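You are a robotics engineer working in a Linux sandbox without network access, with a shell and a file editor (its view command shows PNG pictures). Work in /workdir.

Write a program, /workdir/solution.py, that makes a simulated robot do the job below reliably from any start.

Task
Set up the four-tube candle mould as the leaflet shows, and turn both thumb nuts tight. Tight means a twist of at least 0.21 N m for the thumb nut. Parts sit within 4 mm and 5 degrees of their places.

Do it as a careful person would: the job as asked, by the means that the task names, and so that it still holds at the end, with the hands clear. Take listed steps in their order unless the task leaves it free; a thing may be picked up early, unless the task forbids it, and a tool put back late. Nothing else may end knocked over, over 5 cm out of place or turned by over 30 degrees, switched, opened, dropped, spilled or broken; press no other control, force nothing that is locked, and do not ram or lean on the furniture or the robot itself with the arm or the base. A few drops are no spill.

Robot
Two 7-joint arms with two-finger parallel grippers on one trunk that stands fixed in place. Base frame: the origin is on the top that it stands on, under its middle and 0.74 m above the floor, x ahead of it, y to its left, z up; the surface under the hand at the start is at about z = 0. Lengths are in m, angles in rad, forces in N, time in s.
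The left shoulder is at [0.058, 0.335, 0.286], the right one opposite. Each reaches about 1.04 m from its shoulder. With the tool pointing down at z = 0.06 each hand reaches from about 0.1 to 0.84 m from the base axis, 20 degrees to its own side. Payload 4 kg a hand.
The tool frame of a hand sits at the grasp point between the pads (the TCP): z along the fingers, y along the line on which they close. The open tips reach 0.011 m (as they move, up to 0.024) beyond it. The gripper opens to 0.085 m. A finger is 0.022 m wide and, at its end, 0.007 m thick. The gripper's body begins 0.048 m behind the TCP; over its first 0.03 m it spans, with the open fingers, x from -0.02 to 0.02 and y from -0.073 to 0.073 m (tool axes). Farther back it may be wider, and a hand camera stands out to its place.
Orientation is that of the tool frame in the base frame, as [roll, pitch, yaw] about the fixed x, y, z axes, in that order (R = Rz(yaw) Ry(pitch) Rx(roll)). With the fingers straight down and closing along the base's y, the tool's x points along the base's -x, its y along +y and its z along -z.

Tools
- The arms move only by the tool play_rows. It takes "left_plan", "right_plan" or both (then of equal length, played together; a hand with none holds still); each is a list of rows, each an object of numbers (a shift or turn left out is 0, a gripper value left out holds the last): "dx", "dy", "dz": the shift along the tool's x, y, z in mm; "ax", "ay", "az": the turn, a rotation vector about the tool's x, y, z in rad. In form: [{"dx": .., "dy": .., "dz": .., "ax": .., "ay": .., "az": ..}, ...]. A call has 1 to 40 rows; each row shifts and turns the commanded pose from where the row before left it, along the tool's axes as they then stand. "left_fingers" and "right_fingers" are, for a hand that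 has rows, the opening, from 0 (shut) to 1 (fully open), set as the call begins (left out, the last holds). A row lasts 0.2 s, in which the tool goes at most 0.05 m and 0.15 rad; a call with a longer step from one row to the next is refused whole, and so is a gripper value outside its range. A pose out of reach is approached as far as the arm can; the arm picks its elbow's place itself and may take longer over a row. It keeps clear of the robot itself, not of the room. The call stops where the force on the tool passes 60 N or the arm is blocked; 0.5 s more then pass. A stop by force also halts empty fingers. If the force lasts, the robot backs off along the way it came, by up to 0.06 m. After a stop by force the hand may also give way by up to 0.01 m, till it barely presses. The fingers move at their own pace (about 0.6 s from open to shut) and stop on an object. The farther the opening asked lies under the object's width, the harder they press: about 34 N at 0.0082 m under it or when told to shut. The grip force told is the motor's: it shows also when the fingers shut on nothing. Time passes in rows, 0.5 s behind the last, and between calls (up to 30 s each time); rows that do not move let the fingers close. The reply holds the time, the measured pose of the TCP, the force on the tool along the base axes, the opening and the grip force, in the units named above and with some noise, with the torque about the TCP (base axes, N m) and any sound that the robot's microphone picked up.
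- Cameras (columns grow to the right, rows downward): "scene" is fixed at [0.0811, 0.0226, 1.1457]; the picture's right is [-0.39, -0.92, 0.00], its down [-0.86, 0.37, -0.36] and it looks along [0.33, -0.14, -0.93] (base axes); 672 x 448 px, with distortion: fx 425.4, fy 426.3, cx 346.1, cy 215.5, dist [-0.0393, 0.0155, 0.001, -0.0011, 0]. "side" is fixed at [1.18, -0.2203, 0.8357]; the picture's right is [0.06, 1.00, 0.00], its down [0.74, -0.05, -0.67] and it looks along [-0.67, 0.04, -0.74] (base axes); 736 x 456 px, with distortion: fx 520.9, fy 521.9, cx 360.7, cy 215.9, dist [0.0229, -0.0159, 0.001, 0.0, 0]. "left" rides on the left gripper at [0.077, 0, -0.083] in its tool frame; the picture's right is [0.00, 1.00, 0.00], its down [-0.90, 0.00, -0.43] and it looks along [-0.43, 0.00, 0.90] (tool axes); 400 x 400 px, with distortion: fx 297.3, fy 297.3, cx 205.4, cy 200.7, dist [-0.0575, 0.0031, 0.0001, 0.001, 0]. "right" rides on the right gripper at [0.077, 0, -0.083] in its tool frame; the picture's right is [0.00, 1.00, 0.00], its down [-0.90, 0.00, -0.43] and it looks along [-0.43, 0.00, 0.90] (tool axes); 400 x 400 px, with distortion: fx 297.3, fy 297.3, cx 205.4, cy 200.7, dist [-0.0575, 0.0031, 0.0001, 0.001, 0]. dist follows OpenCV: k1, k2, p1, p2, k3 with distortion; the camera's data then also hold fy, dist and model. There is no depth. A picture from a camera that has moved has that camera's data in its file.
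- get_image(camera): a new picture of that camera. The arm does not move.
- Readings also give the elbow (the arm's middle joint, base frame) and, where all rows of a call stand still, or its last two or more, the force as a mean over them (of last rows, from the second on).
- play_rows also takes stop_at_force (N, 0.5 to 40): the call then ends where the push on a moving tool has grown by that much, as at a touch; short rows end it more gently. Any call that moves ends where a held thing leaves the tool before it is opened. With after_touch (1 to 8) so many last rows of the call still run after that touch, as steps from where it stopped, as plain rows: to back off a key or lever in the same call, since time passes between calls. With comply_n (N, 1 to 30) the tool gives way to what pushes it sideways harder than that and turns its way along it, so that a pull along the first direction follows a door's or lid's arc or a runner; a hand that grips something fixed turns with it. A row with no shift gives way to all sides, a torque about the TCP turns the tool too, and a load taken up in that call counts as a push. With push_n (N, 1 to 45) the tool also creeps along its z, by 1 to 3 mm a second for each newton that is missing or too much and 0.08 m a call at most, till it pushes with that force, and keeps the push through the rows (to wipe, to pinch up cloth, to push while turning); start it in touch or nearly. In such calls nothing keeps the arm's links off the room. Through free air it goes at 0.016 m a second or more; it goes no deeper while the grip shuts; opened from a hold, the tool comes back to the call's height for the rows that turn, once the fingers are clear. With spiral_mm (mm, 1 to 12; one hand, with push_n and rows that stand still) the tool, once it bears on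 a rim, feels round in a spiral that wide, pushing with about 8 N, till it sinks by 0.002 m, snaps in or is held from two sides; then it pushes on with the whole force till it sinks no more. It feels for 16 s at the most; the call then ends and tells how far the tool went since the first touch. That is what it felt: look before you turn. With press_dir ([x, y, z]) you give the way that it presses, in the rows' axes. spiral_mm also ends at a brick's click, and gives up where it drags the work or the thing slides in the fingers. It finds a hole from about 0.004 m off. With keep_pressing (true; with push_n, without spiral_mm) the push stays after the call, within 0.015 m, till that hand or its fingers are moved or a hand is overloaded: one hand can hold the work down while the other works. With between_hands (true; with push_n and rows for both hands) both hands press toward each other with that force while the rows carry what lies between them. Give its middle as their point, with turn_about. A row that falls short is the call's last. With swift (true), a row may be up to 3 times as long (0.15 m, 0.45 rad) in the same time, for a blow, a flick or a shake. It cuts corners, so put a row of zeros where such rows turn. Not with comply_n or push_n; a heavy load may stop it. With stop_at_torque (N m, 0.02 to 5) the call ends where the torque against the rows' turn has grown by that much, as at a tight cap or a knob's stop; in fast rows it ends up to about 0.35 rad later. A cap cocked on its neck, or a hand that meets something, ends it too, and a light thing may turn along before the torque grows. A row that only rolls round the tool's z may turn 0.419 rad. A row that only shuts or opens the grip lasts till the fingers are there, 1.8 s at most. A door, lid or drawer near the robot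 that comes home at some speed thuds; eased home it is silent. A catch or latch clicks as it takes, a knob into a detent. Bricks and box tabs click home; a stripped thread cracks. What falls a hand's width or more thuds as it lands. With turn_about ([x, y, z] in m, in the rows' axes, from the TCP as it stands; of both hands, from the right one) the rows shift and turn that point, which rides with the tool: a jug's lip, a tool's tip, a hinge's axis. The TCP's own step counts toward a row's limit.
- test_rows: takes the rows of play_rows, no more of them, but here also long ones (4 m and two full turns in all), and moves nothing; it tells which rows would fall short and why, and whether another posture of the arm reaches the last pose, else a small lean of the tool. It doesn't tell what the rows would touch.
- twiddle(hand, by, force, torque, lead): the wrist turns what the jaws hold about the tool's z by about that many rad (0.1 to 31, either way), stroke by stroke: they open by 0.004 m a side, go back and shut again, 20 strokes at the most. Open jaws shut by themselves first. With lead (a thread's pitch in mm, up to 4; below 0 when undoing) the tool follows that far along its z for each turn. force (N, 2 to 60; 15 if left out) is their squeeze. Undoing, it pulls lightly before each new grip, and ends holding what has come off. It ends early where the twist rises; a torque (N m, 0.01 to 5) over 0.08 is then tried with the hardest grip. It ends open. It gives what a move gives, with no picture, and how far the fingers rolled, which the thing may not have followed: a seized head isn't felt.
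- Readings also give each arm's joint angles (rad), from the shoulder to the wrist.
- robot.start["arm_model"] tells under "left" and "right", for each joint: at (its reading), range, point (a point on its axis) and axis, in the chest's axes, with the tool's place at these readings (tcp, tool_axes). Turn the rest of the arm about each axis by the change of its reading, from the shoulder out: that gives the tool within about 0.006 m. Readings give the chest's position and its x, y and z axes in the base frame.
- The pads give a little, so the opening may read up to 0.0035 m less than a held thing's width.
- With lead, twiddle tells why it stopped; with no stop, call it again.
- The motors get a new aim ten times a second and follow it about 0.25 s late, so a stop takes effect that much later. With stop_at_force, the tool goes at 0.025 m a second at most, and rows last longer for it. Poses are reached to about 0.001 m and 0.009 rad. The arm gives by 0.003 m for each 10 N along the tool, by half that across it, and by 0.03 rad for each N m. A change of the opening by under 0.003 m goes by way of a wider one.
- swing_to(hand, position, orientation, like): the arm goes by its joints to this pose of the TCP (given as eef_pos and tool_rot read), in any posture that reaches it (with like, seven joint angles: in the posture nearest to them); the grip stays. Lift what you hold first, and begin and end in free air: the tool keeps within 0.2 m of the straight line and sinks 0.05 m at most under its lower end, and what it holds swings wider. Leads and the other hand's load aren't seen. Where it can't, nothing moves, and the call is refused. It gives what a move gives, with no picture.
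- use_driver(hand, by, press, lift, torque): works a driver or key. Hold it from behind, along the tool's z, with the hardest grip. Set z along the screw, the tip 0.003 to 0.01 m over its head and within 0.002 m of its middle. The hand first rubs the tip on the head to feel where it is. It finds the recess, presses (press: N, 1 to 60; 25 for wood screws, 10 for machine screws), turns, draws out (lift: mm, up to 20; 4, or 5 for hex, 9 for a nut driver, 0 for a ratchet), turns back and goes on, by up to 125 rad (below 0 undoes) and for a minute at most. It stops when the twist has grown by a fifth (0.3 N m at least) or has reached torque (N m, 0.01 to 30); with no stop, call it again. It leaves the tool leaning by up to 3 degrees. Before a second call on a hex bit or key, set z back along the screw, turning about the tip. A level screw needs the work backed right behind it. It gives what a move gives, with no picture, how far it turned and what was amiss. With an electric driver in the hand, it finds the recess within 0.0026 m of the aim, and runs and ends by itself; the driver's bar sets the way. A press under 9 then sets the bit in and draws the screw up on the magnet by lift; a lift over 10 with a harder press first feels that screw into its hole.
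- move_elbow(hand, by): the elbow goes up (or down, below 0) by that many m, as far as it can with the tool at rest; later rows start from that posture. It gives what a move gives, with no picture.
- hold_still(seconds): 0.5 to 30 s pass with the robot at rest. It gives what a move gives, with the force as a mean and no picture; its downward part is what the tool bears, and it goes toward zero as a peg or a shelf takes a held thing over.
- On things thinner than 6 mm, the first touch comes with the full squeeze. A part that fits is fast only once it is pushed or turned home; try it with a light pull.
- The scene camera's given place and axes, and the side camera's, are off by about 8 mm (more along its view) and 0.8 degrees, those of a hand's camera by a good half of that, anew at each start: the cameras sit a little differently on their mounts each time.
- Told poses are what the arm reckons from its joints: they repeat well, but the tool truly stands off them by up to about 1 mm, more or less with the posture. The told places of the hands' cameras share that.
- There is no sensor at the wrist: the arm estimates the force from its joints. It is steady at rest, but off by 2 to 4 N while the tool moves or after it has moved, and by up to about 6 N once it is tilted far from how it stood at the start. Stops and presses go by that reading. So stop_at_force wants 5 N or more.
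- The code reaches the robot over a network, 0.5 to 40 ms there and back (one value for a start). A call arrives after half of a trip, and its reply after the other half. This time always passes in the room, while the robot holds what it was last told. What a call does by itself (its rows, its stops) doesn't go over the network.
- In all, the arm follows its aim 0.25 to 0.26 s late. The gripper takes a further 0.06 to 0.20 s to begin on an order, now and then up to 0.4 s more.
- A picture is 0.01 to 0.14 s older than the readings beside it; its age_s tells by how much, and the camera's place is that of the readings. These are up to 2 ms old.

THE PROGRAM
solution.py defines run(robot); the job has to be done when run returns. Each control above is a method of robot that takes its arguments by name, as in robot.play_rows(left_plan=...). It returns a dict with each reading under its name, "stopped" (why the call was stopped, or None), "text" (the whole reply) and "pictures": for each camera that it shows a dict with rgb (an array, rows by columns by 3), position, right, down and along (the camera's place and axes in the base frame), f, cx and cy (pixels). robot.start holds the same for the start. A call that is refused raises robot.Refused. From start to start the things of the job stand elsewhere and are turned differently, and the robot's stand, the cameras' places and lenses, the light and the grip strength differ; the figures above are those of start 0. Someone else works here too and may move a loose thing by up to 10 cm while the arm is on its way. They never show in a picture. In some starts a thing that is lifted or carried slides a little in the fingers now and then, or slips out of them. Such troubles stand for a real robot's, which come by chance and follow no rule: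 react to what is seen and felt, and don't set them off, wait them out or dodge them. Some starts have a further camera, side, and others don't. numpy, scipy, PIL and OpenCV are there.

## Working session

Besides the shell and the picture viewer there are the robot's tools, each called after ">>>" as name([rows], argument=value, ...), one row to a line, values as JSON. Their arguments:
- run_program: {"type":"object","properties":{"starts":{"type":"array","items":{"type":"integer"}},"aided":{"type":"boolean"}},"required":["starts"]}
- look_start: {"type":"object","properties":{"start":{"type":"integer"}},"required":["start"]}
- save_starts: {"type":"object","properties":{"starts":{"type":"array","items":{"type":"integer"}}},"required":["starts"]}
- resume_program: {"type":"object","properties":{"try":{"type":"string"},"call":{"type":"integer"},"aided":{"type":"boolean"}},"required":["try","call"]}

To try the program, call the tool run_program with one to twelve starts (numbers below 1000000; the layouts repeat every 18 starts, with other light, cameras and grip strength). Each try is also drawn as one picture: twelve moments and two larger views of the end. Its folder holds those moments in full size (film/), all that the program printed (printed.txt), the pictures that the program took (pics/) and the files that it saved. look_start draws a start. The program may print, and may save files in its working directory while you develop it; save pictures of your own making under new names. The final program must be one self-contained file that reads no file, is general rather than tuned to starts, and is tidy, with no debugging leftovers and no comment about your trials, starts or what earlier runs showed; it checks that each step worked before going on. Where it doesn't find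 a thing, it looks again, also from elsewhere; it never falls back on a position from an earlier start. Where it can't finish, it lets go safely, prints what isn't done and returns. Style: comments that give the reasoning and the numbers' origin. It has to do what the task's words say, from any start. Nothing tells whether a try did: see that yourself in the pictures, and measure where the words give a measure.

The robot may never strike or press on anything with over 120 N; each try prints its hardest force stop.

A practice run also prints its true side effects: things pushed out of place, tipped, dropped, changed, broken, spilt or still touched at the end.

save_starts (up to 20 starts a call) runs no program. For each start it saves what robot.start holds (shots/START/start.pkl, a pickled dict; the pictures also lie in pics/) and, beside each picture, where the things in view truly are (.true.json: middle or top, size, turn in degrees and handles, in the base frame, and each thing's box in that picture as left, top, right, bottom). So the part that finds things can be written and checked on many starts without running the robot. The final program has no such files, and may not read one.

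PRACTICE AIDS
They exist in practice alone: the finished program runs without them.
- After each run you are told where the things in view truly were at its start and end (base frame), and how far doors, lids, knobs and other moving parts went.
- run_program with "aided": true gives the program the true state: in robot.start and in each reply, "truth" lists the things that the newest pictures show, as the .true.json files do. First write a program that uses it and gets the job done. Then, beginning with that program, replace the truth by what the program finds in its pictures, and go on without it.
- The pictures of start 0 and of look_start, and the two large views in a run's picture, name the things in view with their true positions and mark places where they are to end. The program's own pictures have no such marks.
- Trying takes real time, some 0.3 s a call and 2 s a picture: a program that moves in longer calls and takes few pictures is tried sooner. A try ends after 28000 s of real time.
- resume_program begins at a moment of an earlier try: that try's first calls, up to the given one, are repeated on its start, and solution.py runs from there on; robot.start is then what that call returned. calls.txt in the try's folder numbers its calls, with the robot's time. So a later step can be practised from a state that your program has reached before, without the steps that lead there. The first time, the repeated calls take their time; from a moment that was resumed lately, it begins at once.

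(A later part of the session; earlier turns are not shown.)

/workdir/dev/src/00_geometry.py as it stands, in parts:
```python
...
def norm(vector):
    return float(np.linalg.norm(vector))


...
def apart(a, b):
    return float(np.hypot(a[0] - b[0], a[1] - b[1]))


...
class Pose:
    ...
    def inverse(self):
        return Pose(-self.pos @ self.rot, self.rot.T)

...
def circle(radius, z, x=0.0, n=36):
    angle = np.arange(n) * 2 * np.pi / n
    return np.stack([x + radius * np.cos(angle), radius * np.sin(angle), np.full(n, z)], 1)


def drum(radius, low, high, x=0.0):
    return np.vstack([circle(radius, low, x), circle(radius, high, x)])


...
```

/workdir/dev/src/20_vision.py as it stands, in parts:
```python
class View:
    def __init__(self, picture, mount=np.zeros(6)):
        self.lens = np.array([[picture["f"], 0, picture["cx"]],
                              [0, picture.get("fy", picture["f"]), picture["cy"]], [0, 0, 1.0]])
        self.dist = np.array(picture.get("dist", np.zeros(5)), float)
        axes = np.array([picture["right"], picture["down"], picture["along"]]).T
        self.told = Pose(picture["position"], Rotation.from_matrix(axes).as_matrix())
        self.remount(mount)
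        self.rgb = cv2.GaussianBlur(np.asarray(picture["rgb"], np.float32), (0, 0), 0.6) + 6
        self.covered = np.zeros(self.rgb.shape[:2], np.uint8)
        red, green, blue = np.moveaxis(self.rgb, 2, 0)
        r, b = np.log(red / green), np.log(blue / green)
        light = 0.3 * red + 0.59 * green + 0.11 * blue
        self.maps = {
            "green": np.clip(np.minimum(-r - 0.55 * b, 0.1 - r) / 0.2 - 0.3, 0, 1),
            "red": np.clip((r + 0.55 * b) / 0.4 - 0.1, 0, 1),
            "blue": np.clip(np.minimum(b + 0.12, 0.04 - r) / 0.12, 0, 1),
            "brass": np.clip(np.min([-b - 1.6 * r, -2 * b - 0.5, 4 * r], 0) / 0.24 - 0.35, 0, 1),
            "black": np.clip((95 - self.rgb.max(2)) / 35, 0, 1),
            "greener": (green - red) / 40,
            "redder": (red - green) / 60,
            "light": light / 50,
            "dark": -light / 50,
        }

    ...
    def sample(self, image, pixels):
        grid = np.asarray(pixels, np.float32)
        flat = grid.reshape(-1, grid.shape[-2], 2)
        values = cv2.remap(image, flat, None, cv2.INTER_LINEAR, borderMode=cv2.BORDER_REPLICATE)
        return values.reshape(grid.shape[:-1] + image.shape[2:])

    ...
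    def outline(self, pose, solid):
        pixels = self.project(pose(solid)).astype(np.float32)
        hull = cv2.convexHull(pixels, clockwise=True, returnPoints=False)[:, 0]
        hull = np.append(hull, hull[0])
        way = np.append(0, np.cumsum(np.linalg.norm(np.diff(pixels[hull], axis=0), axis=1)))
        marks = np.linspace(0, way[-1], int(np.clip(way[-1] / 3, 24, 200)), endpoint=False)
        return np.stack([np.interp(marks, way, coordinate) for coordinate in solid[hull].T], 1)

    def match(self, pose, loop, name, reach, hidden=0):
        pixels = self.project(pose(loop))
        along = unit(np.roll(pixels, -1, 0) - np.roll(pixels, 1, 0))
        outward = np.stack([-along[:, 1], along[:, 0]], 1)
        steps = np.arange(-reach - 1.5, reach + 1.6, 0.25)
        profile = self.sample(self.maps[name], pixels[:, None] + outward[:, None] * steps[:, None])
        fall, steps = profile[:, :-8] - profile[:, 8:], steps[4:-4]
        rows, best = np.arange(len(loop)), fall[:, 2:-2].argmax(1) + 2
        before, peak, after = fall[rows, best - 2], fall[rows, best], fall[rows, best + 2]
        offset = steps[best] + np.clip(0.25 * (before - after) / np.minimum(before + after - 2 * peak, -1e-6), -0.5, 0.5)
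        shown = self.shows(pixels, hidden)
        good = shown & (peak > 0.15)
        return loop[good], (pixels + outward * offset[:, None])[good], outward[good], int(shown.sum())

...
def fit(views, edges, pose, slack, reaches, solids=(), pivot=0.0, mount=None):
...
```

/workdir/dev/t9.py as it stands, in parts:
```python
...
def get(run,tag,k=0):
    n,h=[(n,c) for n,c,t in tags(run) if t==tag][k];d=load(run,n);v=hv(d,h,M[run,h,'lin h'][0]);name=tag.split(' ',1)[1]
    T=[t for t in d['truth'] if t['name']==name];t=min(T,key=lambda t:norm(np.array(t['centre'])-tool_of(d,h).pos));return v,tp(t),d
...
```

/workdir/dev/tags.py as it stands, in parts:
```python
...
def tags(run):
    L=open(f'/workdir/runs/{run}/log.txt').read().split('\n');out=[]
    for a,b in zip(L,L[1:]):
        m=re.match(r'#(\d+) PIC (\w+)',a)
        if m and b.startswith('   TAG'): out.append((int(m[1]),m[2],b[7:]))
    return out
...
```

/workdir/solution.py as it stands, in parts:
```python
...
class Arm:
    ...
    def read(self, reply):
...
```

```bash
cd /workdir && cat dev/old_motion.py dev/x7.py dev/devlog.py
```

```text
import numpy as np
import cv2
from scipy.spatial.transform import Rotation

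UP = np.array([0.0, 0.0, 1.0])


def turn(rotvec):
    return cv2.Rodrigues(np.asarray(rotvec, float))[0]


def turn_of(matrix):
    return Rotation.from_matrix(matrix).as_rotvec()


def about_z(angle):
    c, s = np.cos(angle), np.sin(angle)
    return np.array([[c, -s, 0.0], [s, c, 0.0], [0.0, 0.0, 1.0]])


def wrap(angle, period=2 * np.pi):
    return (angle + period / 2) % period - period / 2


def norm(v):
    return float(np.linalg.norm(v))


def at(xy, z):
    return np.array([xy[0], xy[1], z], float)


def attitude(azimuth, lean=0.0):
    return about_z(azimuth) @ turn([0, -lean, 0]) @ np.diag([1.0, -1.0, -1.0])


class Trouble(Exception):
    pass


class Arm:
    def __init__(self, robot, name):
        self.robot, self.name = robot, name
        model = robot.start["arm_model"][name]
        chest, axes = np.array(robot.start["chest position"]), np.array(robot.start["chest axes"])
        self.zero = np.array(model["at"])
        self.limits = np.array(model["range"])
        self.points = np.array(model["point"]) @ axes + chest
        self.axes = np.array(model["axis"]) @ axes
        self.tcp = np.array(model["tcp"]) @ axes + chest
        self.tool = (np.array(model["tool_axes"]) @ axes).T
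        _, self.tool_up, points, joint_axes = self.forward(np.zeros(7))
        self.sense = np.sign(joint_axes.sum(1))
        self.shoulder = at(points[0], points[1][2])
        self.upper, self.fore = norm(points[3] - points[1]), norm(points[5] - points[3])
        self.hand = norm(self.tcp - self.points[5])
        self.swivel = 0.5 if name == "right" else 0.0
        self.read(robot.start)
        self.aim, self.aim_rot = self.pos, self.rot

    def forward(self, q):
        rot, shift, points, axes = np.eye(3), np.zeros(3), [], []
        for axis, point, angle in zip(self.axes, self.points, q - self.zero):
            points.append(rot @ point + shift)
            axes.append(rot @ axis)
            step = turn(axis * angle)
            shift, rot = shift + rot @ (point - step @ point), rot @ step
        return rot @ self.tcp + shift, rot @ self.tool, np.array(points), np.array(axes)

    def bearing(self, p):
        return float(np.arctan2(p[1] - self.shoulder[1], p[0] - self.shoulder[0]))

    def span(self, pos, rot):
        return norm(pos - self.hand * rot[:, 2] - self.shoulder)

    def inverse(self, pos, rot):
        wrist = pos - self.hand * rot[:, 2]
        span = self.span(pos, rot)
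        cos = (span ** 2 - self.upper ** 2 - self.fore ** 2) / (2 * self.upper * self.fore)
        if abs(cos) > 0.97:
            return None
        bend = np.arccos(cos)
        lift = np.arccos((wrist[2] - self.shoulder[2]) / span) - np.arcsin(self.fore * np.sin(bend) / span)
        q = np.array([self.bearing(wrist), lift, -self.swivel, bend, 0, 0, 0]) * self.sense
        free = [0, 1, 3]
        for _ in range(5):
            _, straight, points, axes = self.forward(q)
            jac = np.cross(axes[free], points[5] - points[free]).T
            q[free] += np.clip(np.linalg.lstsq(jac, wrist - points[5], rcond=1e-3)[0], -0.4, 0.4)
        _, straight, points, _ = self.forward(q)
        rest = self.tool_up @ straight.T @ rot @ self.tool_up.T
        a, b = np.arctan2(rest[1, 2], rest[0, 2]), np.arccos(np.clip(rest[2, 2], -1, 1))
        c = np.arctan2(rest[2, 1], -rest[2, 0])
        if abs(a) > 2.0:
            a, b, c = wrap(a + np.pi), -b, wrap(c + np.pi)
        q[4:] = np.array([a, b, c]) * self.sense[4:]
        inside = (q > self.limits[:, 0] + 0.04).all() and (q < self.limits[:, 1] - 0.04).all()
        return q if inside and norm(wrist - points[5]) < 0.002 else None

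    def read(self, reply):
        name = self.name
        self.reply = reply
        self.pos = np.array(reply[name + "_eef_pos"])
        self.rot = Rotation.from_euler("xyz", reply[name + "_tool_rot"]).as_matrix()
        self.q = np.array(reply[name + "_joint angles"])
        self.force = np.array(reply[name + "_ft_force"])
        self.moment = np.array(reply[name + "_moment"])
        self.gap = reply[name + "_finger_gap"]

    def line(self, pos=None, rot=None, step=0.03, still=0, gap=None, **options):
        pos = self.aim if pos is None else np.asarray(pos, float)
        rot = self.aim_rot if rot is None else rot
        shift, spin = pos - self.aim, turn_of(self.aim_rot.T @ rot)
        n = int(np.ceil(max(norm(shift) / step, norm(spin) / 0.12, 1)))
        rows = []
        for i in range(n):
            local = (self.aim_rot @ turn(spin * i / n)).T @ shift * 1000 / n
            rows.append(dict(zip(("dx", "dy", "dz", "ax", "ay", "az"), map(float, [*local, *spin / n]))))
        options[self.name + "_plan"] = rows + [{"dz": 0.0}] * still
        if gap is not None:
            options[self.name + "_fingers"] = float(np.clip(gap / 0.085, 0, 1))
        self.read(self.robot.play_rows(**options))
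        lost = self.reply["stopped"] or "push_n" in options or "comply_n" in options
        self.aim, self.aim_rot = (self.pos, self.rot) if lost else (pos, rot)
        return self.reply["stopped"]

    def swing(self, pos, rot):
        pos = np.asarray(pos, float)
        q = self.inverse(pos, rot)
        if q is None:
            raise Trouble("out of reach")
        self.read(self.robot.swing_to(hand=self.name, position=pos.tolist(), like=q.tolist(),
                                      orientation=Rotation.from_matrix(rot).as_euler("xyz").tolist()))
        self.aim, self.aim_rot = (self.pos, self.rot) if self.reply["stopped"] else (pos, rot)
        return self.reply["stopped"]
CP=np.array([.077,0,-.0827])
def inreach(a,pos,rot):
    pos=np.array(pos,float)
    while a.span(pos,rot)>.712: pos-=about_z(a.bearing(pos))[:,0]*.004
    return pos
def fits(a,pos,rot): return .255<a.span(pos,rot)<.712 and a.inverse(pos,rot) is not None
def choose(a,stops,leans):
    for lean in leans:
        out=[next((attitude(az,lean) for az in azs if all(fits(a,p,attitude(az,lean)) for p in pts)),None) for pts,azs in stops]
        if all(o is not None for o in out): return out
def viewpose(t,az,lean,dist):
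    A=attitude(az,lean);d=A@np.array([-.34,0,.94]);return t-d*dist-A@CP,A
def run(robot):
    L=Arm(robot,'left');R=Arm(robot,'right')
    park={'right':([0.58,-0.45,0.36],attitude(-0.2)),'left':([0.32,0.55,0.36],attitude(0.6))}
    K={}
    def note(r):
        for t in r['truth']:
            l=K.setdefault(t['name'],[]);c=np.array(t['centre'])
            if not any(norm(c-o['centre'])<.012 for o in l): l.append(t)
    def look(a,tag):
        r=robot.get_image(camera=a if isinstance(a,str) else a.name);LOG('   TAG',tag);return r
    def near(r,name,p): 
        T=things(r,name);return min(T,key=lambda t:norm(np.array(t['centre'])-p)) if T else None
    R.swing(*park['right']);L.swing(*park['left'])
    note(look('scene','survey'));note(robot.start)
    b=K['mould base'][0]
    def base(r=None):
        nonlocal b
        if r: b=near(r,'mould base',0) or b
        return at(b['centre'],.019),about_z(np.radians(b['yaw']))[:,0],np.radians(b['yaw'])
    def calibrate(a):
        for daz,lean,dist in((0,.35,.45),(1.4,.35,.33),(0,0,.33),(-1.4,.35,.33),(0,.7,.36)):
            c=base()[0];p,A=viewpose(c,a.bearing(c)+daz,lean,dist);a.swing(inreach(a,p,A),A);base(look(a,'cal'))
    def carry(a,name,p,goal,zg,gap,zc,zh,zs,leans,pick_az,place_az):
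        p=np.array(p)
        for k in range(3):
            t=dict(centre=p,yaw=K[name][0]['yaw']) if k==0 else t
            o=choose(a,[([at(p,zg),at(p,zg+.04)],pick_az(t)),([at(goal(),zs),at(goal(),zc)],place_az())],leans)
            if o is None: LOG('SKIP',name);return
            A,B=o
            a.swing(inreach(a,at(p,.23),A),A);a.line(gap=gap);t=near(look(a,'hover '+name),name,p)
            if t is None or t['tilt']>10: LOG('GONE',name);return
            moved=norm(np.array(t['centre'])-p);p=np.array(t['centre'])
            if moved<.005:break
            LOG('MOVED',name,moved)
        z0=t['foot_top_z'][0] if name=='thumb nut' else 0
        a.line(inreach(a,at(p,zg+.055),A));look(a,'close '+name)
        a.line(at(p,zg+z0),still=1);a.line(gap=0,still=2)
        if a.line(at(p,zg+.04)) or a.line(inreach(a,at(p,zc),A)):
            LOG('LOST',name);look(a,'lost');a.line(inreach(a,at(a.aim,.3),a.aim_rot),gap=.085);look(a,'lost');return
        look(a,'held '+name)
        if a.swing(at(goal(),zc),B):
            LOG('LOST',name);look(a,'lost');a.line(gap=.085);look(a,'lost');return
        r=look(a,'over '+name);base(r);t=near(r,name,a.pos-[0,0,.03])
        off=np.array(t['centre'])-a.aim
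        if norm(off[:2])>.03: LOG('LOST2',name);return
        a.line(at(goal()-off,zc));a.line(at(a.aim,zh));look(a,'low '+name)
        a.line(at(a.aim,zs-.004),step=.005,stop_at_force=6)
        if a.pos[2]>zs+.004: look(a,'rim '+name);a.line(push_n=8,spiral_mm=4,press_dir=down(a),still=2)
        a.line(gap=a.gap+.012,still=2);a.line(at(a.aim,.22));look(a,'placed '+name)
    row=lambda a:(lambda:[a.bearing(base()[0])+wrap(base()[2]-a.bearing(base()[0]),np.pi)*f for f in(1,.7)])
    free=lambda a,g:(lambda t=None:[a.bearing(g(t))+d for d in(0,.8,-.8,1.6,-1.6,2.3,-2.3)])
    ctr=lambda t:t['centre']
    calibrate(R)
    for name,par in(('wick pin',(.143,.025,.315,.162,.141)),('mould tube',(.122,.05,.30,.165,.136))):
        for t,k in zip(K[name][:4],(-1.5,-.5,.5,1.5)):
            g=lambda t=None:base()[0]+base()[1]*k*.038
            carry(R,name,t['centre'],g,*par,(.2,.3,.4,.5),free(R,ctr),free(R,g) if 'pin' in name else row(R))
    R.swing(*park['right']);look('scene','mid');calibrate(L)
    for t,k in zip(K['spacer sleeve'],(-1,1)):
        g=lambda t=None:base()[0]+base()[1]*k*.118
        carry(L,'spacer sleeve',t['centre'],g,.115,.045,.295,.277,.125,(.2,.3,.4,.5),free(L,ctr),free(L,g))
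    g=lambda t=None:base()[0]
    carry(L,'top plate',K['top plate'][0]['centre'],g,.036,.075,.225,.187,.151,(0,.15,.3),lambda t:[L.bearing(t['centre'])+wrap(np.radians(t['yaw'])-L.bearing(t['centre']),np.pi)],lambda:row(L)()[:1])
    for t,k in zip(K['thumb nut'],(-1,1)):
        g=lambda t=None:base()[0]+base()[1]*k*.118
        carry(L,'thumb nut',t['centre'],g,.026,.05,.22,.197,.175,(0,),free(L,ctr),free(L,g))
    L.line(inreach(L,at(L.aim,.3),L.aim_rot));L.swing(*park['left']);look('scene','end')

import pickle as _pk, time as _tm
np.set_printoptions(precision=4,suppress=True,linewidth=220)
_TR=[]
_LOG=open('log.txt','w')
def LOG(*a):
    print(*a,file=_LOG,flush=True)
class _Spy:
    def __init__(s,r):
        s._r=r;s.start=dict(r.start);s.start.setdefault('arm_model',_MODEL);s.Refused=r.Refused;s._n=0;s._last=r.start
    def __getattr__(s,name):
        def call(**kw):
            s._n+=1
            try: r=getattr(s._r,name)(**kw)
            except s.Refused as e:
                LOG(f'#{s._n}',name,'REFUSED',e);raise
            _TR.append((s._n,name,{k:v for k,v in r.items() if k not in('pictures',)}))
            if name=='get_image':
                c=kw['camera']
                _pk.dump(dict(pic={k:v for k,v in r['pictures'][c].items()},last={k:v for k,v in s._last.items() if k not in('pictures','text')},truth=r.get('truth')),open(f'p{s._n:04d}_{c}.pkl','wb'))
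                LOG(f'#{s._n} PIC {c}')
            elif name=='test_rows': LOG(f'#{s._n} test',r['text'])
            else:
                s._last=r
                h=kw.get('hand') or ('left' if 'left_plan' in kw else 'right')
                o={k:(round(v,3) if isinstance(v,float) else v) for k,v in kw.items() if k not in('hand','left_plan','right_plan','position','orientation','like','press_dir','turn_about')}
                if h+'_plan' in kw: o['n']=len(kw[h+'_plan'])
                ex=[l for l in r['text'].split('\n') if not l.startswith(('left_','right_','chest','clock','left joints','right joints','stops so','force stops so'))]
                LOG(f"#{s._n} [{r['clock']:.0f}] {name[:5]} {h[0]}",o,'p',np.round(np.array(r[h+'_eef_pos'])*1e3,1),'r',np.array(r[h+'_tool_rot']),'F',np.array(r[h+'_ft_force']),'M',np.array(r[h+'_moment']),'g',round(r[h+'_finger_gap']*1e3,1),r[h+'_grasp_force'],*(['q',np.round(r[h+'_joint angles'],2)] if name in('swing_to','twiddle') else []),*ex)
            return r
        return call
_run=run
def run(robot):
    try: _run(_Spy(robot))
    finally: _pk.dump(_TR,open('calls.pkl','wb'))
_MODEL={'left': {'at': [-0.12392, 0.33528, -0.75573, 1.55456, 0.2337, 1.34495, 2.48325], 'range': [[-3.05433, 3.05433], [-2.19911, 2.19911], [-3.05433, 3.05433], [0.03491, 2.53073], [-3.05433, 3.05433], [-2.04204, 2.04204], [-3.05433, 3.05433]], 'point': [[0.06, 0.33, -0.1283], [0.0593, 0.3353, 0.0], [0.1272, 0.3502, 0.1987], [0.1924, 0.3537, 0.3988], [0.3497, 0.2245, 0.3535], [0.4314, 0.1614, 0.3298], [0.4313, 0.1613, 0.1624]], 'axis': [[0.0, 0.0, -1.0], [-0.1236, 0.9923, 0.0], [0.3265, 0.0407, 0.9443], [0.5528, 0.8022, -0.2256], [0.7719, -0.5949, -0.2241], [0.6104, 0.7921, 0.0], [-0.0002, 0.0001, -1.0]], 'slides': [False, False, False, False, False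, False, False], 'tcp': [0.4313, 0.1613, 0.0203], 'tool_axes': [[-1.0, -0.0017, 0.0002], [-0.0017, 1.0, 0.0001], [-0.0002, 0.0001, -1.0]]}, 'right': {'at': [-0.5798, 0.39567, 0.35901, 1.26484, -0.13544, 1.50465, -2.21866], 'range': [[-3.05433, 3.05433], [-2.19911, 2.19911], [-3.05433, 3.05433], [0.03491, 2.53073], [-3.05433, 3.05433], [-2.04204, 2.04204], [-3.05433, 3.05433]], 'point': [[0.06, -0.33, -0.1283], [0.0571, -0.3345, 0.0], [0.1214, -0.3843, 0.1942], [0.1942, -0.4248, 0.3874], [0.3249, -0.5867, 0.3728], [0.3888, -0.6708, 0.3658], [0.3889, -0.6708, 0.1983]], 'axis': [[0.0, 0.0, 1.0], [0.5479, 0.8366, 0.0], [-0.3225, 0.2112, -0.9227], [0.7842, 0.6056, -0.1354], [-0.6027, 0.7952, 0.0662], [0.7969, 0.6041, -0.0007], [0.0007, 0.0003, 1.0]], 'slides': [False, False, False, False, False, False, False], 'tcp': [0.3888, -0.6708, 0.0563], 'tool_axes': [[-1.0, -0.0008, 0.0007], [-0.0008, 1.0, -0.0003], [-0.0007, -0.0003, -1.0]]}}
```

```bash
cd /workdir && cat dev/lib.py dev/t8.py dev/t9.py dev/t10.py dev/tags.py dev/ev.py dev/lg dev/pg.py dev/grid.py
```

```text
import glob as _g,pickle,json,sys,os
_d=os.path.dirname(os.path.abspath(__file__))
for _f in sorted(_g.glob(_d+'/src/*.py')): exec(compile(open(_f).read(),_f,'exec'))
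from tags import tags,load
import glob
np.set_printoptions(precision=2,suppress=True,linewidth=200)
def tool_of(d,h): return Pose(d['last'][h+'_eef_pos'],Rotation.from_euler('xyz',d['last'][h+'_tool_rot']).as_matrix())
def show(v,loops=(),sc=2,crop=None,mask=None):
    im=np.clip(v.rgb-6,0,255).astype(np.uint8)[...,::-1].copy();o=np.zeros(2)
    if mask is not None: im[cv2.morphologyEx(mask,cv2.MORPH_GRADIENT,np.ones((2,2),np.uint8))>0]=(255,0,255)
    if crop is not None:
        c,r=crop;o=np.round(c)-r;im=cv2.getRectSubPix(im,(2*r+1,2*r+1),tuple(map(float,np.round(c))))
    im=cv2.resize(im,None,fx=sc,fy=sc,interpolation=cv2.INTER_CUBIC)
    for P,col in zip(loops,[(0,255,255),(255,0,0),(0,0,255),(0,255,0)]*20):
        for u in v.project(P)-o:
            if abs(u).max()<3000: cv2.circle(im,tuple(np.round((u+.5)*sc-.5).astype(int).tolist()),1,col,-1)
    return im
def sheet(ims,cols,f='a.png'):
    h=max(i.shape[0] for i in ims);w=max(i.shape[1] for i in ims)
    G=np.zeros((h*((len(ims)+cols-1)//cols),w*cols,3),np.uint8)
    for k,i in enumerate(ims): G[k//cols*h:k//cols*h+i.shape[0],k%cols*w:k%cols*w+i.shape[1]]=i if i.ndim==3 else i[...,None]
    cv2.imwrite(_d+'/'+f,G)
from lib import *
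def fingers(gap):
    tip=np.interp(gap,[0,.025,.051,.085],[.024,.0234,.0202,.011]);g=gap/2
    one=[box((-.011,.011),(g,g+.008),(tip-.06,tip)),box((-.011,.011),(g,g+.015),(tip-.06,tip-.017)),box((-.02,.018),(g,g+.045),(-.075,tip-.047))]
    return one+[s*[1,-1,1] for s in one]
SLAB=box((-.14,.14),(-.04,.04),(0,.019));HOLES=(-.057,-.019,.019,.057)
def hv(d,h,m=np.zeros(6)):
    v=View(d['pic'],m);T=tool_of(d,h);v.covered=v.shadow([T(s) for s in fingers(d['last'][h+'_finger_gap'])])
    r,g,b=np.moveaxis(v.rgb,2,0);v.maps['lin']=(g-r)/40;return v
def mk(mode):
    def edges(v,p,fine):
        o=v.outline(p,SLAB)
        if not fine: return [(o,'green')]
        H=[(circle(.0053,.019,x,16),'dark') for x in HOLES] if mode[-1]=='h' else []
        return [(o,mode.split()[0])]+H
    return edges
def calib(run,h,mode):
    D=[load(run,n) for n,c,t in tags(run) if c==h and t=='cal']
    if not D: return
    V=[hv(d,h) for d in D];p=V[0].patches('green',.017)[0][3].at_height(0);m=np.zeros(6)
    p.pos=at([t for t in D[0]['truth'] if t['name']=='mould base'][0]['centre'],0);p.rot=about_z(np.radians([t for t in D[0]["truth"] if t["name"]=="mould base"][0]["yaw"]));S=[p(drum(.006,.019,.164,x)) for x in(-.118,.118)]+[p(drum(.016,.019,.145,x)) for x in HOLES if h=="left"]
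    p,q=fit(V,mk(mode),p,[.01,.01,0,0,0,.0003]+[.005]*3+[.01]*3,(18,12,8,5,5,3,3,2,1.5),S,m)
    return D,V,p,q,m
if __name__=='__main__':
  M={}
  for run in sorted(os.path.basename(r) for r in glob.glob('../runs/011*')):
    for h in('right','left'):
      for mode in('lin h','dark h'):
        r=calib(run,h,mode)
        if not r: continue
        D,V,p,q,m=r;b=[t for t in D[0]['truth'] if t['name']=='mould base'][0];M[run,h,mode]=(m,p.pos,p.rot)
        sd=np.array([fit([v],mk(mode),p,[.01,.01,0,0,0,.05],(2,1.5))[0].pos-p.pos for v in V]).std(0)[:2]
        print(run[4:],h[0],mode,round(q,2),np.round(m*1e3,1),np.round((p.pos-at(b['centre'],0))*1e3,1),round(np.degrees(wrap(p.yaw-np.radians(b['yaw']),np.pi)),2),sd*1e3)
  pickle.dump(M,open('cal11.pkl','wb'))
  r='011_start8';T=tags(r);m=M[r,'right','lin h'][0]
  V=[hv(load(r,n),'right',m) for n in(7,35,44,113)]
  sheet([show(v,sc=1,mask=v.covered) for v in V]+[(v.maps[k]*255).astype(np.uint8) for v,k in zip(V,('green','brass','brass','blue'))],4)
from t8 import *
M=pickle.load(open('cal11.pkl','rb'))
def tp(t): return Pose(at(t['centre'],t['foot_top_z'][0]),about_z(np.radians(t['yaw'])))
def get(run,tag,k=0):
    n,h=[(n,c) for n,c,t in tags(run) if t==tag][k];d=load(run,n);v=hv(d,h,M[run,h,'lin h'][0]);name=tag.split(' ',1)[1]
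    T=[t for t in d['truth'] if t['name']==name];t=min(T,key=lambda t:norm(np.array(t['centre'])-tool_of(d,h).pos));return v,tp(t),d
if __name__=='__main__':
  L={'wick pin':[circle(.0145,.010),circle(.0145,.014),circle(.0105,.014),circle(.0085,.03)],'mould tube':[circle(.0135,.12),circle(.012,.12),circle(.0135,0)],'spacer sleeve':[circle(.0095,.117),circle(.0055,.117),circle(.0095,0)],
  'thumb nut':[circle(.015,.015),circle(.004,.015),circle(.015,0)],'top plate':[np.vstack([circle(.0146,.006,x) for x in HOLES]),np.vstack([circle(.0146,0,x) for x in HOLES]),box((-.08,.08),(-.026,.026),(.018,))]}
  ims=[]
  for run,tag,r in(('0','held wick pin',30),('3','close wick pin',30),('0','held mould tube',50),('3','hover mould tube',30),('0','held spacer sleeve',40),('0','held thumb nut',50),('1','close thumb nut',36),('0','held top plate',110)):
    v,p,d=get('011_start'+run,tag);l=[p(x) for x in L[tag.split(' ',1)[1]]];c=v.project(l[0].mean(0))-([0,110] if r>100 else 0);ims.append(show(v,l,190/r,(c,r)))
  sheet(ims,4)
from t9 import *
runs=['011_start%d'%s for s in(0,1,3,8,16)]
for run in runs[:3]:
  for h in('left','right'):
    D=[load(run,n) for n,c,t in tags(run) if c==h];E=np.array([d['pic']['position']-tool_of(d,h)([.077,0,-.0827]) for d in D])*1e3
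    print(run,h,E.mean(0),E.std(0))
def inv(v,k):
    v.maps['not '+k]=-v.maps[k];return 'not '+k
def aperture(v,p,x):
    # the rim of a hole in a thick plate: the top edge on the near side, the bottom edge on the far side
    c=circle(.0146,0,x);eye=p.inverse()(v.camera.pos);c[:,2]=.006*(((eye-c)*(c-[x,0,0]))[:,:2].sum(1)>0);return c
PLUG=np.vstack([drum(.0145,.010,.014),circle(.0095,.026)])
E={'wick pin':lambda v,p,f:[(v.outline(p,PLUG),'brass')],
 'mould tube':lambda v,p,f:[(circle(.012,.12),'dark')]+[(circle(.0135,.12),'light')]*f,
 'spacer sleeve':lambda v,p,f:[(v.outline(p,drum(.0095,0,.117)),'dark' if f else 'black')],
 'thumb nut':lambda v,p,f:[(v.outline(p,drum(.0147,0,.015)),'brass')]+[(circle(.0044,.015),'dark')]*f,
 'top plate':lambda v,p,f:[(aperture(v,p,x),inv(v,'red')) for x in HOLES]}
PIV={'wick pin':.012,'mould tube':.12,'spacer sleeve':.1,'thumb nut':.01,'top plate':0}
for name in E:
  for w in('hover','close','held','over','low','placed'):
    R=[];R2=[]
    for run in runs:
      for k in range(sum(t==w+' '+name for n,c,t in tags(run))):
        v,p,d=get(run,w+' '+name,k)
        if apart(p.pos,v.camera.pos)>.1:continue
        ya=.05*(name=='top plate')
        q,s=fit([v],E[name],p,[.005,.005,.02,0,0,ya],(4,3,2,1.5));R.append([*(v.camera.rot.T@(q.pos-p.pos))*1e3,s])
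        q,s=fit([v],E[name],p,[.005,.005,0,0,0,ya],(4,3,2,1.5));R2.append(apart(q.pos,p.pos)*1e3)
    R=np.array(R);print(name,w,len(R),'cam xyz mean',R.mean(0)[:3],'sd',R.std(0)[:3],'q',np.percentile(R[:,3],[0,50]),'z fixed',np.percentile(R2,[50,100]))
import re,sys,glob,pickle
def tags(run):
    L=open(f'/workdir/runs/{run}/log.txt').read().split('\n');out=[]
    for a,b in zip(L,L[1:]):
        m=re.match(r'#(\d+) PIC (\w+)',a)
        if m and b.startswith('   TAG'): out.append((int(m[1]),m[2],b[7:]))
    return out
def load(run,n):
    return pickle.load(open(glob.glob(f'/workdir/runs/{run}/p{n:04d}_*.pkl')[0],'rb'))
if __name__=='__main__':
    run=sys.argv[1];T=tags(run)
    print(*[f"{run}/{[n for n,c,t in T if t==w+' '+p][int(sys.argv[2]) if p!='top plate' else 0]}" for p in sys.argv[3].split(',') for w in sys.argv[4].split(',')])
# events from the truth stream: things moving while not held, slides while held
import sys,pickle,glob,numpy as np
from scipy.spatial.transform import Rotation as Rot
np.set_printoptions(precision=1,suppress=True)
for run in sorted(glob.glob(f'/workdir/runs/{sys.argv[1]}*')):
    C=pickle.load(open(run+'/calls.pkl','rb'));prev=None;last=None;rel={}
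    print(run[14:],len(C))
    for n,name,r in C:
        T=r.get('truth') or []
        if 'left_eef_pos' in r:
            held=set()
            for h in('left','right'):
                p=np.array(r[h+'_eef_pos']);R=Rot.from_euler('xyz',r[h+'_tool_rot']).as_matrix()
                if r[h+'_grasp_force']>10:
                    g=r[h+'_finger_gap'];nm='none' if g<.0015 else 'wick pin' if g<.01 else 'spacer sleeve' if g<.022 else 'mould tube' if g<.028 else 'thumb nut' if g<.04 else 'top plate'
                    c=[t for t in T if t['name']==nm];held.add(nm)
                    if c:
                        t=min(c,key=lambda t:np.linalg.norm((np.array(t['centre'])-p)[:2]));o=R.T@(np.array(t['centre'])-p)*1e3
                        if h in rel and (np.linalg.norm(o-rel[h][0])>2.2 or abs(t['tilt']-rel[h][1])>1): print('  ',n,'slide',nm,o-rel[h][0],'tilt',t['tilt'],'z',p[2]);rel.pop(h)
                        rel.setdefault(h,(o,t['tilt']))
                else: rel.pop(h,None)
            if prev and len(prev)==len(T):
                for a,b in zip(prev,T):
                    d=(np.array(b['centre'])-a['centre'])*1e3
                    if a['name']==b['name'] and a['name'] not in held and np.linalg.norm(d)>3: print('  ',n,name,'moved',a['name'],a['centre'],d,a['yaw'],b['yaw'],b['tilt'],'L',r['left_eef_pos'],'R',r['right_eef_pos'])
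        prev=T
#!/bin/bash
grep -v PIC /workdir/runs/$1/log.txt | sed -e 's/stopped in row \([0-9]*\) (.* hand): /STOP\1 /; s/the force on the tool changed by as much as was asked/touch/; s/; the commanded pose.*//; s/play_ //; s/right_fingers/f/; s/left_fingers/f/; s/ M \[[^]]*\]//;s/  */ /g' | tr -d "'" | cut -c1-${2:-260}
import sys,cv2,numpy as np,glob,pickle
# usage: pg.py run cols scale callnumbers...   (n or n:x0,y0,x1,y1)
run,cols,sc=sys.argv[1],int(sys.argv[2]),float(sys.argv[3])
ims=[]
for a in sys.argv[4:]:
    r=run
    if '/' in a: r,a=a.split('/')
    n,*c=a.split(':');f=glob.glob(f'/workdir/runs/{r}/p{int(n):04d}_*.pkl')[0]
    im=pickle.load(open(f,'rb'))['pic']['rgb'][...,::-1];s=sc
    if c: x0,y0,x1,y1=map(int,c[0].split(','));im=im[y0:y1,x0:x1];s=sc*400/max(im.shape[:2])
    im=cv2.resize(im,None,fx=s,fy=s,interpolation=cv2.INTER_CUBIC if s>1 else cv2.INTER_AREA)
    cv2.putText(im,n,(4,16),0,0.55,(0,255,255),1); ims.append(im)
h=max(i.shape[0] for i in ims);w=max(i.shape[1] for i in ims)
G=np.zeros((h*((len(ims)+cols-1)//cols),w*cols,3),np.uint8)
for k,i in enumerate(ims): G[k//cols*h:k//cols*h+i.shape[0],k%cols*w:k%cols*w+i.shape[1]]=i
cv2.imwrite('/workdir/dev/a.png',G)
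import sys,cv2,numpy as np,glob,os
# usage: grid.py out cols scale files...
out,cols,sc=sys.argv[1],int(sys.argv[2]),float(sys.argv[3])
ims=[]
for f in sys.argv[4:]:
    im=cv2.imread(f); im=cv2.resize(im,None,fx=sc,fy=sc,interpolation=cv2.INTER_CUBIC if sc>1 else cv2.INTER_AREA)
    cv2.putText(im,os.path.basename(f)[:-4],(4,16),0,0.55,(0,255,255),1); ims.append(im)
h=max(i.shape[0] for i in ims);w=max(i.shape[1] for i in ims)
G=np.zeros((h*((len(ims)+cols-1)//cols),w*cols,3),np.uint8)
for k,i in enumerate(ims): G[k//cols*h:k//cols*h+i.shape[0],k%cols*w:k%cols*w+i.shape[1]]=i
cv2.imwrite(out,G)
```

```bash
cd /workdir/dev && export OMP_NUM_THREADS=1 && sed -i 's/1.5),S,m)/1.5),S,mount=m)/' t8.py && time python3 t8.py && time python3 t10.py
```

```text
start0 r lin h 1.0 [ 2.4  1.4 -2.  -2.4  4.  -3.4] [ 0.7  0.4 -0. ] -0.0 [0.05 0.09]
start0 r dark h 0.82 [ 2.5  1.4 -1.6 -2.5  3.6 -3.6] [ 0.7  0.4 -0. ] -0.0 [0.07 0.07]
start0 l lin h 0.84 [  2.   -3.4  -1.5 -18.1  -2.6  -5.6] [1.7 0.1 0. ] -0.0 [0.67 1.29]
start0 l dark h 0.93 [  1.6  -2.5  -0.7 -15.7  -2.   -5.3] [1.7 0.  0. ] 0.0 [0.14 0.1 ]
start1 r lin h 0.96 [  1.6  -1.7 -12.    3.7  -1.7  -9.3] [-0.1 -0.1  0. ] -0.01 [0.21 0.26]
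start1 r dark h 0.86 [  1.1  -1.6 -10.9   4.3  -0.5  -9.1] [-0.1 -0.  -0. ] -0.0 [0.08 0.08]
start1 l lin h 0.92 [  2.1   0.2   5.9 -11.   -0.9  -5.6] [0.6 0.3 0. ] -0.0 [0.56 0.69]
start1 l dark h 0.87 [ 3.3  3.2  7.9 -3.8 -4.3 -5.6] [ 0.6  0.6 -0. ] -0.02 [0.75 0.2 ]
start10 r lin h 1.0 [ 2.4  7.5  4.9  2.4 -4.7  3.1] [ 0.2 -1.  -0. ] 0.0 [0.16 0.08]
start10 r dark h 0.82 [ 2.5  7.3  5.5  2.1 -5.   3. ] [ 0.2 -1.1 -0. ] 0.0 [0.14 0.05]
start14 r lin h 0.92 [-3.6 -1.5  6.9 -6.9  2.2 -3.3] [-0.4 -0.1 -0. ] -0.01 [0.05 0.09]
start14 r dark h 0.82 [-3.3 -2.   7.4 -8.1  1.5 -3.8] [-0.3 -0.1  0. ] -0.01 [0.08 0.08]
start16 r lin h 0.87 [-1.7  4.7  6.7 -8.3  4.2 -6.4] [ 0.1  0.1 -0. ] -0.0 [0.05 0.03]
start16 r dark h 0.89 [-1.6  4.7  7.5 -7.8  4.  -6.7] [ 0.1  0.2 -0. ] -0.0 [0.06 0.15]
start16 l lin h 1.0 [-2.9  3.2  2.9  2.7 -0.6 -5.9] [-0.5 -1.4 -0. ] -0.01 [0.32 0.11]
start16 l dark h 0.76 [-2.3  3.4  3.5  3.4 -1.8 -6.6] [-0.4 -1.3 -0. ] -0.0 [0.36 0.16]
start3 r lin h 1.0 [-1.4  1.4  1.5 -2.5  4.8 11.9] [ 0.2 -0.3 -0. ] 0.0 [0.14 0.07]
start3 r dark h 0.83 [-1.3  1.3  2.  -2.5  4.4 11.6] [ 0.2 -0.2 -0. ] -0.0 [0.16 0.06]
start3 l lin h 0.8 [ 4.2  1.1 -7.  -3.2  0.2  9.2] [-1.  -0.3  0. ] 0.01 [1.32 0.96]
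start3 l dark h 0.88 [ 4.2  1.2 -5.9 -2.4  0.2  9.1] [-1.  -0.3 -0. ] 0.01 [0.06 0.33]
start7 r lin h 0.92 [1.1 3.3 6.7 0.8 3.  4.9] [-0.5 -0.2  0. ] -0.0 [0.03 0.03]
start7 r dark h 0.83 [ 1.1  2.7  7.1 -0.5  2.8  4.6] [-0.4 -0.2  0. ] -0.0 [0.05 0.04]
start8 r lin h 0.88 [ -6.8  -4.7  -1.3  -3.9   1.1 -10.6] [ 0.1 -0.3 -0. ] -0.0 [0.08 0.03]
start8 r dark h 0.93 [ -6.8  -5.1  -0.7  -4.8   1.  -10.5] [ 0.2 -0.3 -0. ] -0.0 [0.1  0.06]
start8 l lin h 0.98 [ 1.4  0.4 -6.1 -9.4 -2.9 -1.9] [ 0.1  0.8 -0. ] 0.0 [0.29 0.06]
start8 l dark h 0.88 [ 1.6  0.4 -5.4 -9.2 -3.2 -1.8] [ 0.3  0.8 -0. ] 0.0 [1.14 0.76]
011_start0 left [ 0.64  0.15 -0.08] [0.19 0.21 0.16]
011_start0 right [ 0.02 -0.07 -0.03] [0.15 0.16 0.19]
011_start1 left [-0.2   0.71 -0.08] [0.19 0.19 0.17]
011_start1 right [-0.15  0.06  0.05] [0.16 0.2  0.21]
011_start3 left [-0.66  0.22  0.01] [0.16 0.24 0.17]
011_start3 right [-0.26  0.01  0.01] [0.18 0.16 0.16]
wick pin hover 20 cam xyz mean [-0.13 -1.82 28.4 ] sd [0.45 0.48 9.31] q [0.92 0.93] z fixed [1.28 2.93]
wick pin close 20 cam xyz mean [-0.12 -0.88 24.3 ] sd [0.53 0.54 7.03] q [0.9  0.93] z fixed [1.41 2.62]
wick pin held 20 cam xyz mean [-0.1   0.42 17.05] sd [0.42 0.74 5.72] q [0.81 0.92] z fixed [1.23 2.42]
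wick pin over 20 cam xyz mean [-0.18 -0.08  2.21] sd [0.46 0.36 1.3 ] q [0.8  0.95] z fixed [0.58 1.05]
wick pin low 20 cam xyz mean [-0.04  0.09 -1.73] sd [0.54 0.5  1.11] q [0.87 0.96] z fixed [0.61 1.31]
wick pin placed 20 cam xyz mean [ 0.05  0.03 -4.68] sd [0.53 0.34 2.05] q [0.97 1.  ] z fixed [0.62 1.18]
mould tube hover 20 cam xyz mean [0.02 0.44 3.87] sd [0.49 0.39 1.79] q [0.64 0.82] z fixed [0.64 1.1 ]
mould tube close 20 cam xyz mean [0.01 0.78 2.05] sd [0.54 0.64 2.04] q [0.62 0.76] z fixed [0.85 1.52]
mould tube held 20 cam xyz mean [-0.37 -0.09 -1.82] sd [0.73 1.15 2.42] q [0.4  0.54] z fixed [0.97 2.14]
mould tube over 20 cam xyz mean [-0.09  0.21 -1.26] sd [0.58 1.09 3.28] q [0.4  0.57] z fixed [0.92 2.69]
mould tube low 20 cam xyz mean [-0.28  0.97  0.95] sd [0.74 0.91 2.27] q [0.36 0.7 ] z fixed [0.94 2.33]
mould tube placed 20 cam xyz mean [-0.25  0.49  3.61] sd [0.6  0.52 1.23] q [0.9  0.99] z fixed [0.63 1.76]
spacer sleeve hover 10 cam xyz mean [-0.13 -0.42  2.81] sd [0.84 1.01 1.71] q [0.97 1.  ] z fixed [1.39 2.65]
spacer sleeve close 10 cam xyz mean [-0.05 -0.2   1.78] sd [0.84 1.31 0.76] q [0.98 1.  ] z fixed [1.44 3.04]
spacer sleeve held 10 cam xyz mean [-0.19 -0.29  0.75] sd [1.1  1.38 0.74] q [0.8  0.92] z fixed [2.02 3.1 ]
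spacer sleeve over 10 cam xyz mean [-0.16 -0.1  -0.03] sd [0.84 1.21 2.13] q [0.74 0.95] z fixed [1.77 2.63]
spacer sleeve low 10 cam xyz mean [ 0.15 -0.11 -0.17] sd [0.86 1.18 1.8 ] q [0.79 0.95] z fixed [1.39 2.2 ]
spacer sleeve placed 10 cam xyz mean [-0.21 -0.22  2.55] sd [1.08 1.09 0.87] q [0.6 0.8] z fixed [1.47 2.2 ]
thumb nut hover 5 cam xyz mean [-0.17 -1.8   4.15] sd [1.   2.71 8.72] q [0.91 0.97] z fixed [2.14 2.64]
thumb nut close 5 cam xyz mean [-0.1  -1.29 -1.86] sd [0.66 1.67 2.23] q [0.73 0.76] z fixed [2.54 3.41]
thumb nut held 4 cam xyz mean [ 0.15  2.28 10.51] sd [0.84 2.04 2.06] q [0.51 0.58] z fixed [1.91 2.15]
thumb nut over 4 cam xyz mean [ 0.11  2.44 10.53] sd [1.08 1.73 0.92] q [0.49 0.51] z fixed [1.76 2.45]
thumb nut low 4 cam xyz mean [0.1  1.66 7.95] sd [1.07 0.54 5.11] q [0.39 0.5 ] z fixed [2.36 2.59]
thumb nut placed 4 cam xyz mean [-0.31 -0.29  4.43] sd [0.85 1.23 7.11] q [0.47 0.69] z fixed [2.07 2.22]
top plate hover 5 cam xyz mean [-0.71 -0.6   1.19] sd [0.73 1.27 0.57] q [0.93 0.94] z fixed [1.72 2.1 ]
top plate close 5 cam xyz mean [-0.51 -0.42 -0.83] sd [0.94 2.04 0.6 ] q [0.78 0.8 ] z fixed [2.23 3.39]
top plate held 5 cam xyz mean [ 0.27 -0.86 -2.54] sd [1.02 1.8  0.78] q [0.68 0.76] z fixed [2.17 3.74]
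top plate over 5 cam xyz mean [ 0.07 -0.15 -2.95] sd [1.11 1.28 0.95] q [0.55 0.68] z fixed [1.58 2.98]
top plate low 5 cam xyz mean [ 0.31 -0.12 -2.76] sd [1.34 1.23 1.19] q [0.49 0.62] z fixed [1.45 3.18]
top plate placed 5 cam xyz mean [ 0.01  0.94 -4.22] sd [0.86 0.95 2.03] q [0.67 0.72] z fixed [1.52 1.89]
real	0m5.112s
user	0m5.008s
sys	0m0.084s

real	0m7.360s
user	0m7.030s
sys	0m0.320s
```

View /workdir/start0/pics/000_side.png

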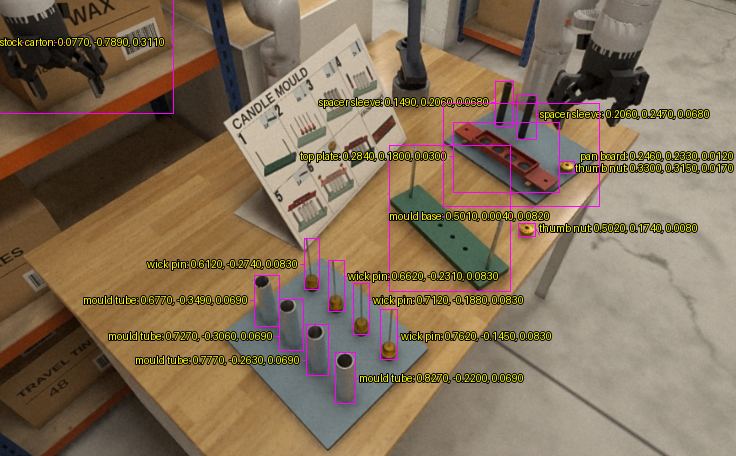

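```bash
cd /workdir/dev && export OMP_NUM_THREADS=1 && python3 - <<'E'
import re
s=open('src/20_vision.py').read()
s=s.replace('''        profile = self.sample(self.maps[name], pixels[:, None] + outward[:, None] * steps[:, None])
        fall, steps = profile[:, :-8] - profile[:, 8:], steps[4:-4]
''','''        profile = self.sample(self.maps[name], pixels[:, None] + outward[:, None] * steps[:, None])
        fall, steps = profile[:, :-8] - profile[:, 8:], steps[4:-4]
        if name == "any":
            fall = np.linalg.norm(fall, axis=2)
''').replace('''            "light": light / 50,''','''            "yellower": (red - blue) / 60,
            "any": self.rgb / 80,
            "light": light / 50,''')
open('src/20_vision.py','w').write(s)
E
cat > t11.py <<'E'
from t9 import *
runs=['011_start%d'%s for s in(0,1,3,8,16)]
PLUG=np.vstack([drum(.0145,.010,.014),circle(.0095,.026)])
def aperture(v,p,x):
    c=circle(.0146,0,x);eye=p.inverse()(v.camera.pos);c[:,2]=.006*(((eye-c)*(c-[x,0,0]))[:,:2].sum(1)>0);return c
def ev(name,lab,E,ws=('hover','close','held','over','low','placed')):
  o=[]
  for w in ws:
    R=[]
    for run in runs:
      for k in range(sum(t==w+' '+name for n,c,t in tags(run))):
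        v,p,d=get(run,w+' '+name,k)
        if apart(p.pos,v.camera.pos)>.1:continue
        r,g,b=np.moveaxis(v.rgb,2,0);v.maps['gb']=(g-b)/40;v.maps['lb']=np.log(g/b)*1.5;v.maps['-b']=-b/40;v.maps['ch']=(r-b)/(r+g+b)*6
        q,s=fit([v],E,p,[.005,.005,.02,0,0,.05*(name=='top plate')],(4,3,2,1.5,1.5));R.append([(v.camera.rot.T@(q.pos-p.pos))[2]*1e3,s])
    R=np.array(R);o.append('%s %.1f±%.1f q%.2f'%(w,R[:,0].mean(),R[:,0].std(),R[:,1].min()))
  print(name,lab,' | '.join(o))
if __name__=='__main__':
  for k in('brass','yellower','any','gb','lb','ch'):
    ev('wick pin',k,lambda v,p,f:[(v.outline(p,PLUG),k if f else 'brass')])
  for k in('brass','yellower','any','-b','lb','ch'):
    ev('thumb nut',k,lambda v,p,f:[(v.outline(p,drum(.0147,0,.015)),k if f else 'brass')]+[(circle(.0044,.015),'dark')]*f)
  for k in('greener','any'):
    ev('top plate',k,lambda v,p,f:[(aperture(v,p,x),k if f else 'greener') for x in HOLES])
E
python3 t11.py; python3 t9.py
```

```text
wick pin brass hover 28.4±9.2 q0.92 | close 24.3±7.0 q0.90 | held 17.2±5.8 q0.81 | over 2.2±1.4 q0.82 | low -1.8±1.1 q0.89 | placed -4.7±2.0 q0.97
wick pin yellower hover 13.5±3.0 q0.97 | close 11.4±1.9 q0.91 | held 7.6±2.5 q0.47 | over 4.9±1.4 q0.49 | low 4.7±0.9 q0.95 | placed 8.7±1.3 q0.97
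wick pin any hover 9.5±3.4 q0.86 | close 7.1±2.4 q0.91 | held 4.7±2.1 q0.88 | over 7.7±0.7 q0.84 | low 7.1±0.8 q0.92 | placed 11.6±1.3 q0.85
wick pin gb hover 17.5±4.0 q0.96 | close 14.7±2.9 q0.87 | held 10.0±3.5 q0.50 | over 7.8±1.6 q0.51 | low 7.0±1.6 q0.90 | placed 12.1±2.5 q0.90
wick pin lb hover 26.7±6.4 q0.85 | close 25.0±5.2 q0.90 | held 18.8±4.6 q0.85 | over 10.0±3.0 q0.85 | low 8.3±2.0 q0.87 | placed 9.0±2.3 q0.79
wick pin ch hover 14.1±6.0 q0.96 | close 14.0±4.6 q0.97 | held 12.3±3.6 q0.92 | over 4.2±1.9 q0.82 | low 0.7±0.7 q0.90 | placed -1.4±1.6 q0.90
thumb nut brass hover 4.0±8.6 q0.91 | close -3.5±2.7 q0.75 | held 10.9±2.1 q0.49 | over 10.6±1.0 q0.47 | low 8.0±5.2 q0.39 | placed 2.5±8.2 q0.46
thumb nut yellower hover 5.2±2.0 q0.87 | close -1.3±1.2 q0.73 | held 5.0±6.2 q0.63 | over 7.4±1.2 q0.46 | low 5.1±3.5 q0.59 | placed 2.2±3.4 q0.67
thumb nut any hover 4.5±2.1 q0.76 | close -2.3±1.1 q0.78 | held 5.9±2.0 q0.62 | over 3.5±2.3 q0.64 | low 3.2±3.1 q0.69 | placed 3.6±8.8 q0.39
thumb nut -b hover -3.4±3.6 q0.90 | close -0.2±5.6 q0.48 | held 6.1±2.3 q0.53 | over 5.1±2.5 q0.44 | low 3.3±3.9 q0.51 | placed -0.6±11.6 q0.52
thumb nut lb hover 8.2±3.9 q0.94 | close 0.2±2.0 q0.67 | held 8.9±2.6 q0.54 | over 7.1±1.3 q0.54 | low 7.0±1.2 q0.53 | placed 1.9±3.2 q0.50
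thumb nut ch hover 1.6±2.5 q0.94 | close -3.6±1.5 q0.65 | held 7.1±2.2 q0.56 | over 4.8±1.1 q0.53 | low 6.2±1.1 q0.51 | placed 3.2±5.6 q0.49
top plate greener hover -3.4±0.8 q1.00 | close -1.7±1.0 q0.75 | held -2.2±0.8 q0.54 | over -2.2±0.9 q0.51 | low -2.2±1.2 q0.65 | placed -7.5±1.6 q0.69
top plate any hover -5.8±1.0 q0.89 | close -1.9±1.0 q0.78 | held -2.1±0.8 q0.92 | over -2.3±0.9 q0.77 | low -2.1±1.1 q0.81 | placed -3.7±1.5 q0.58
```

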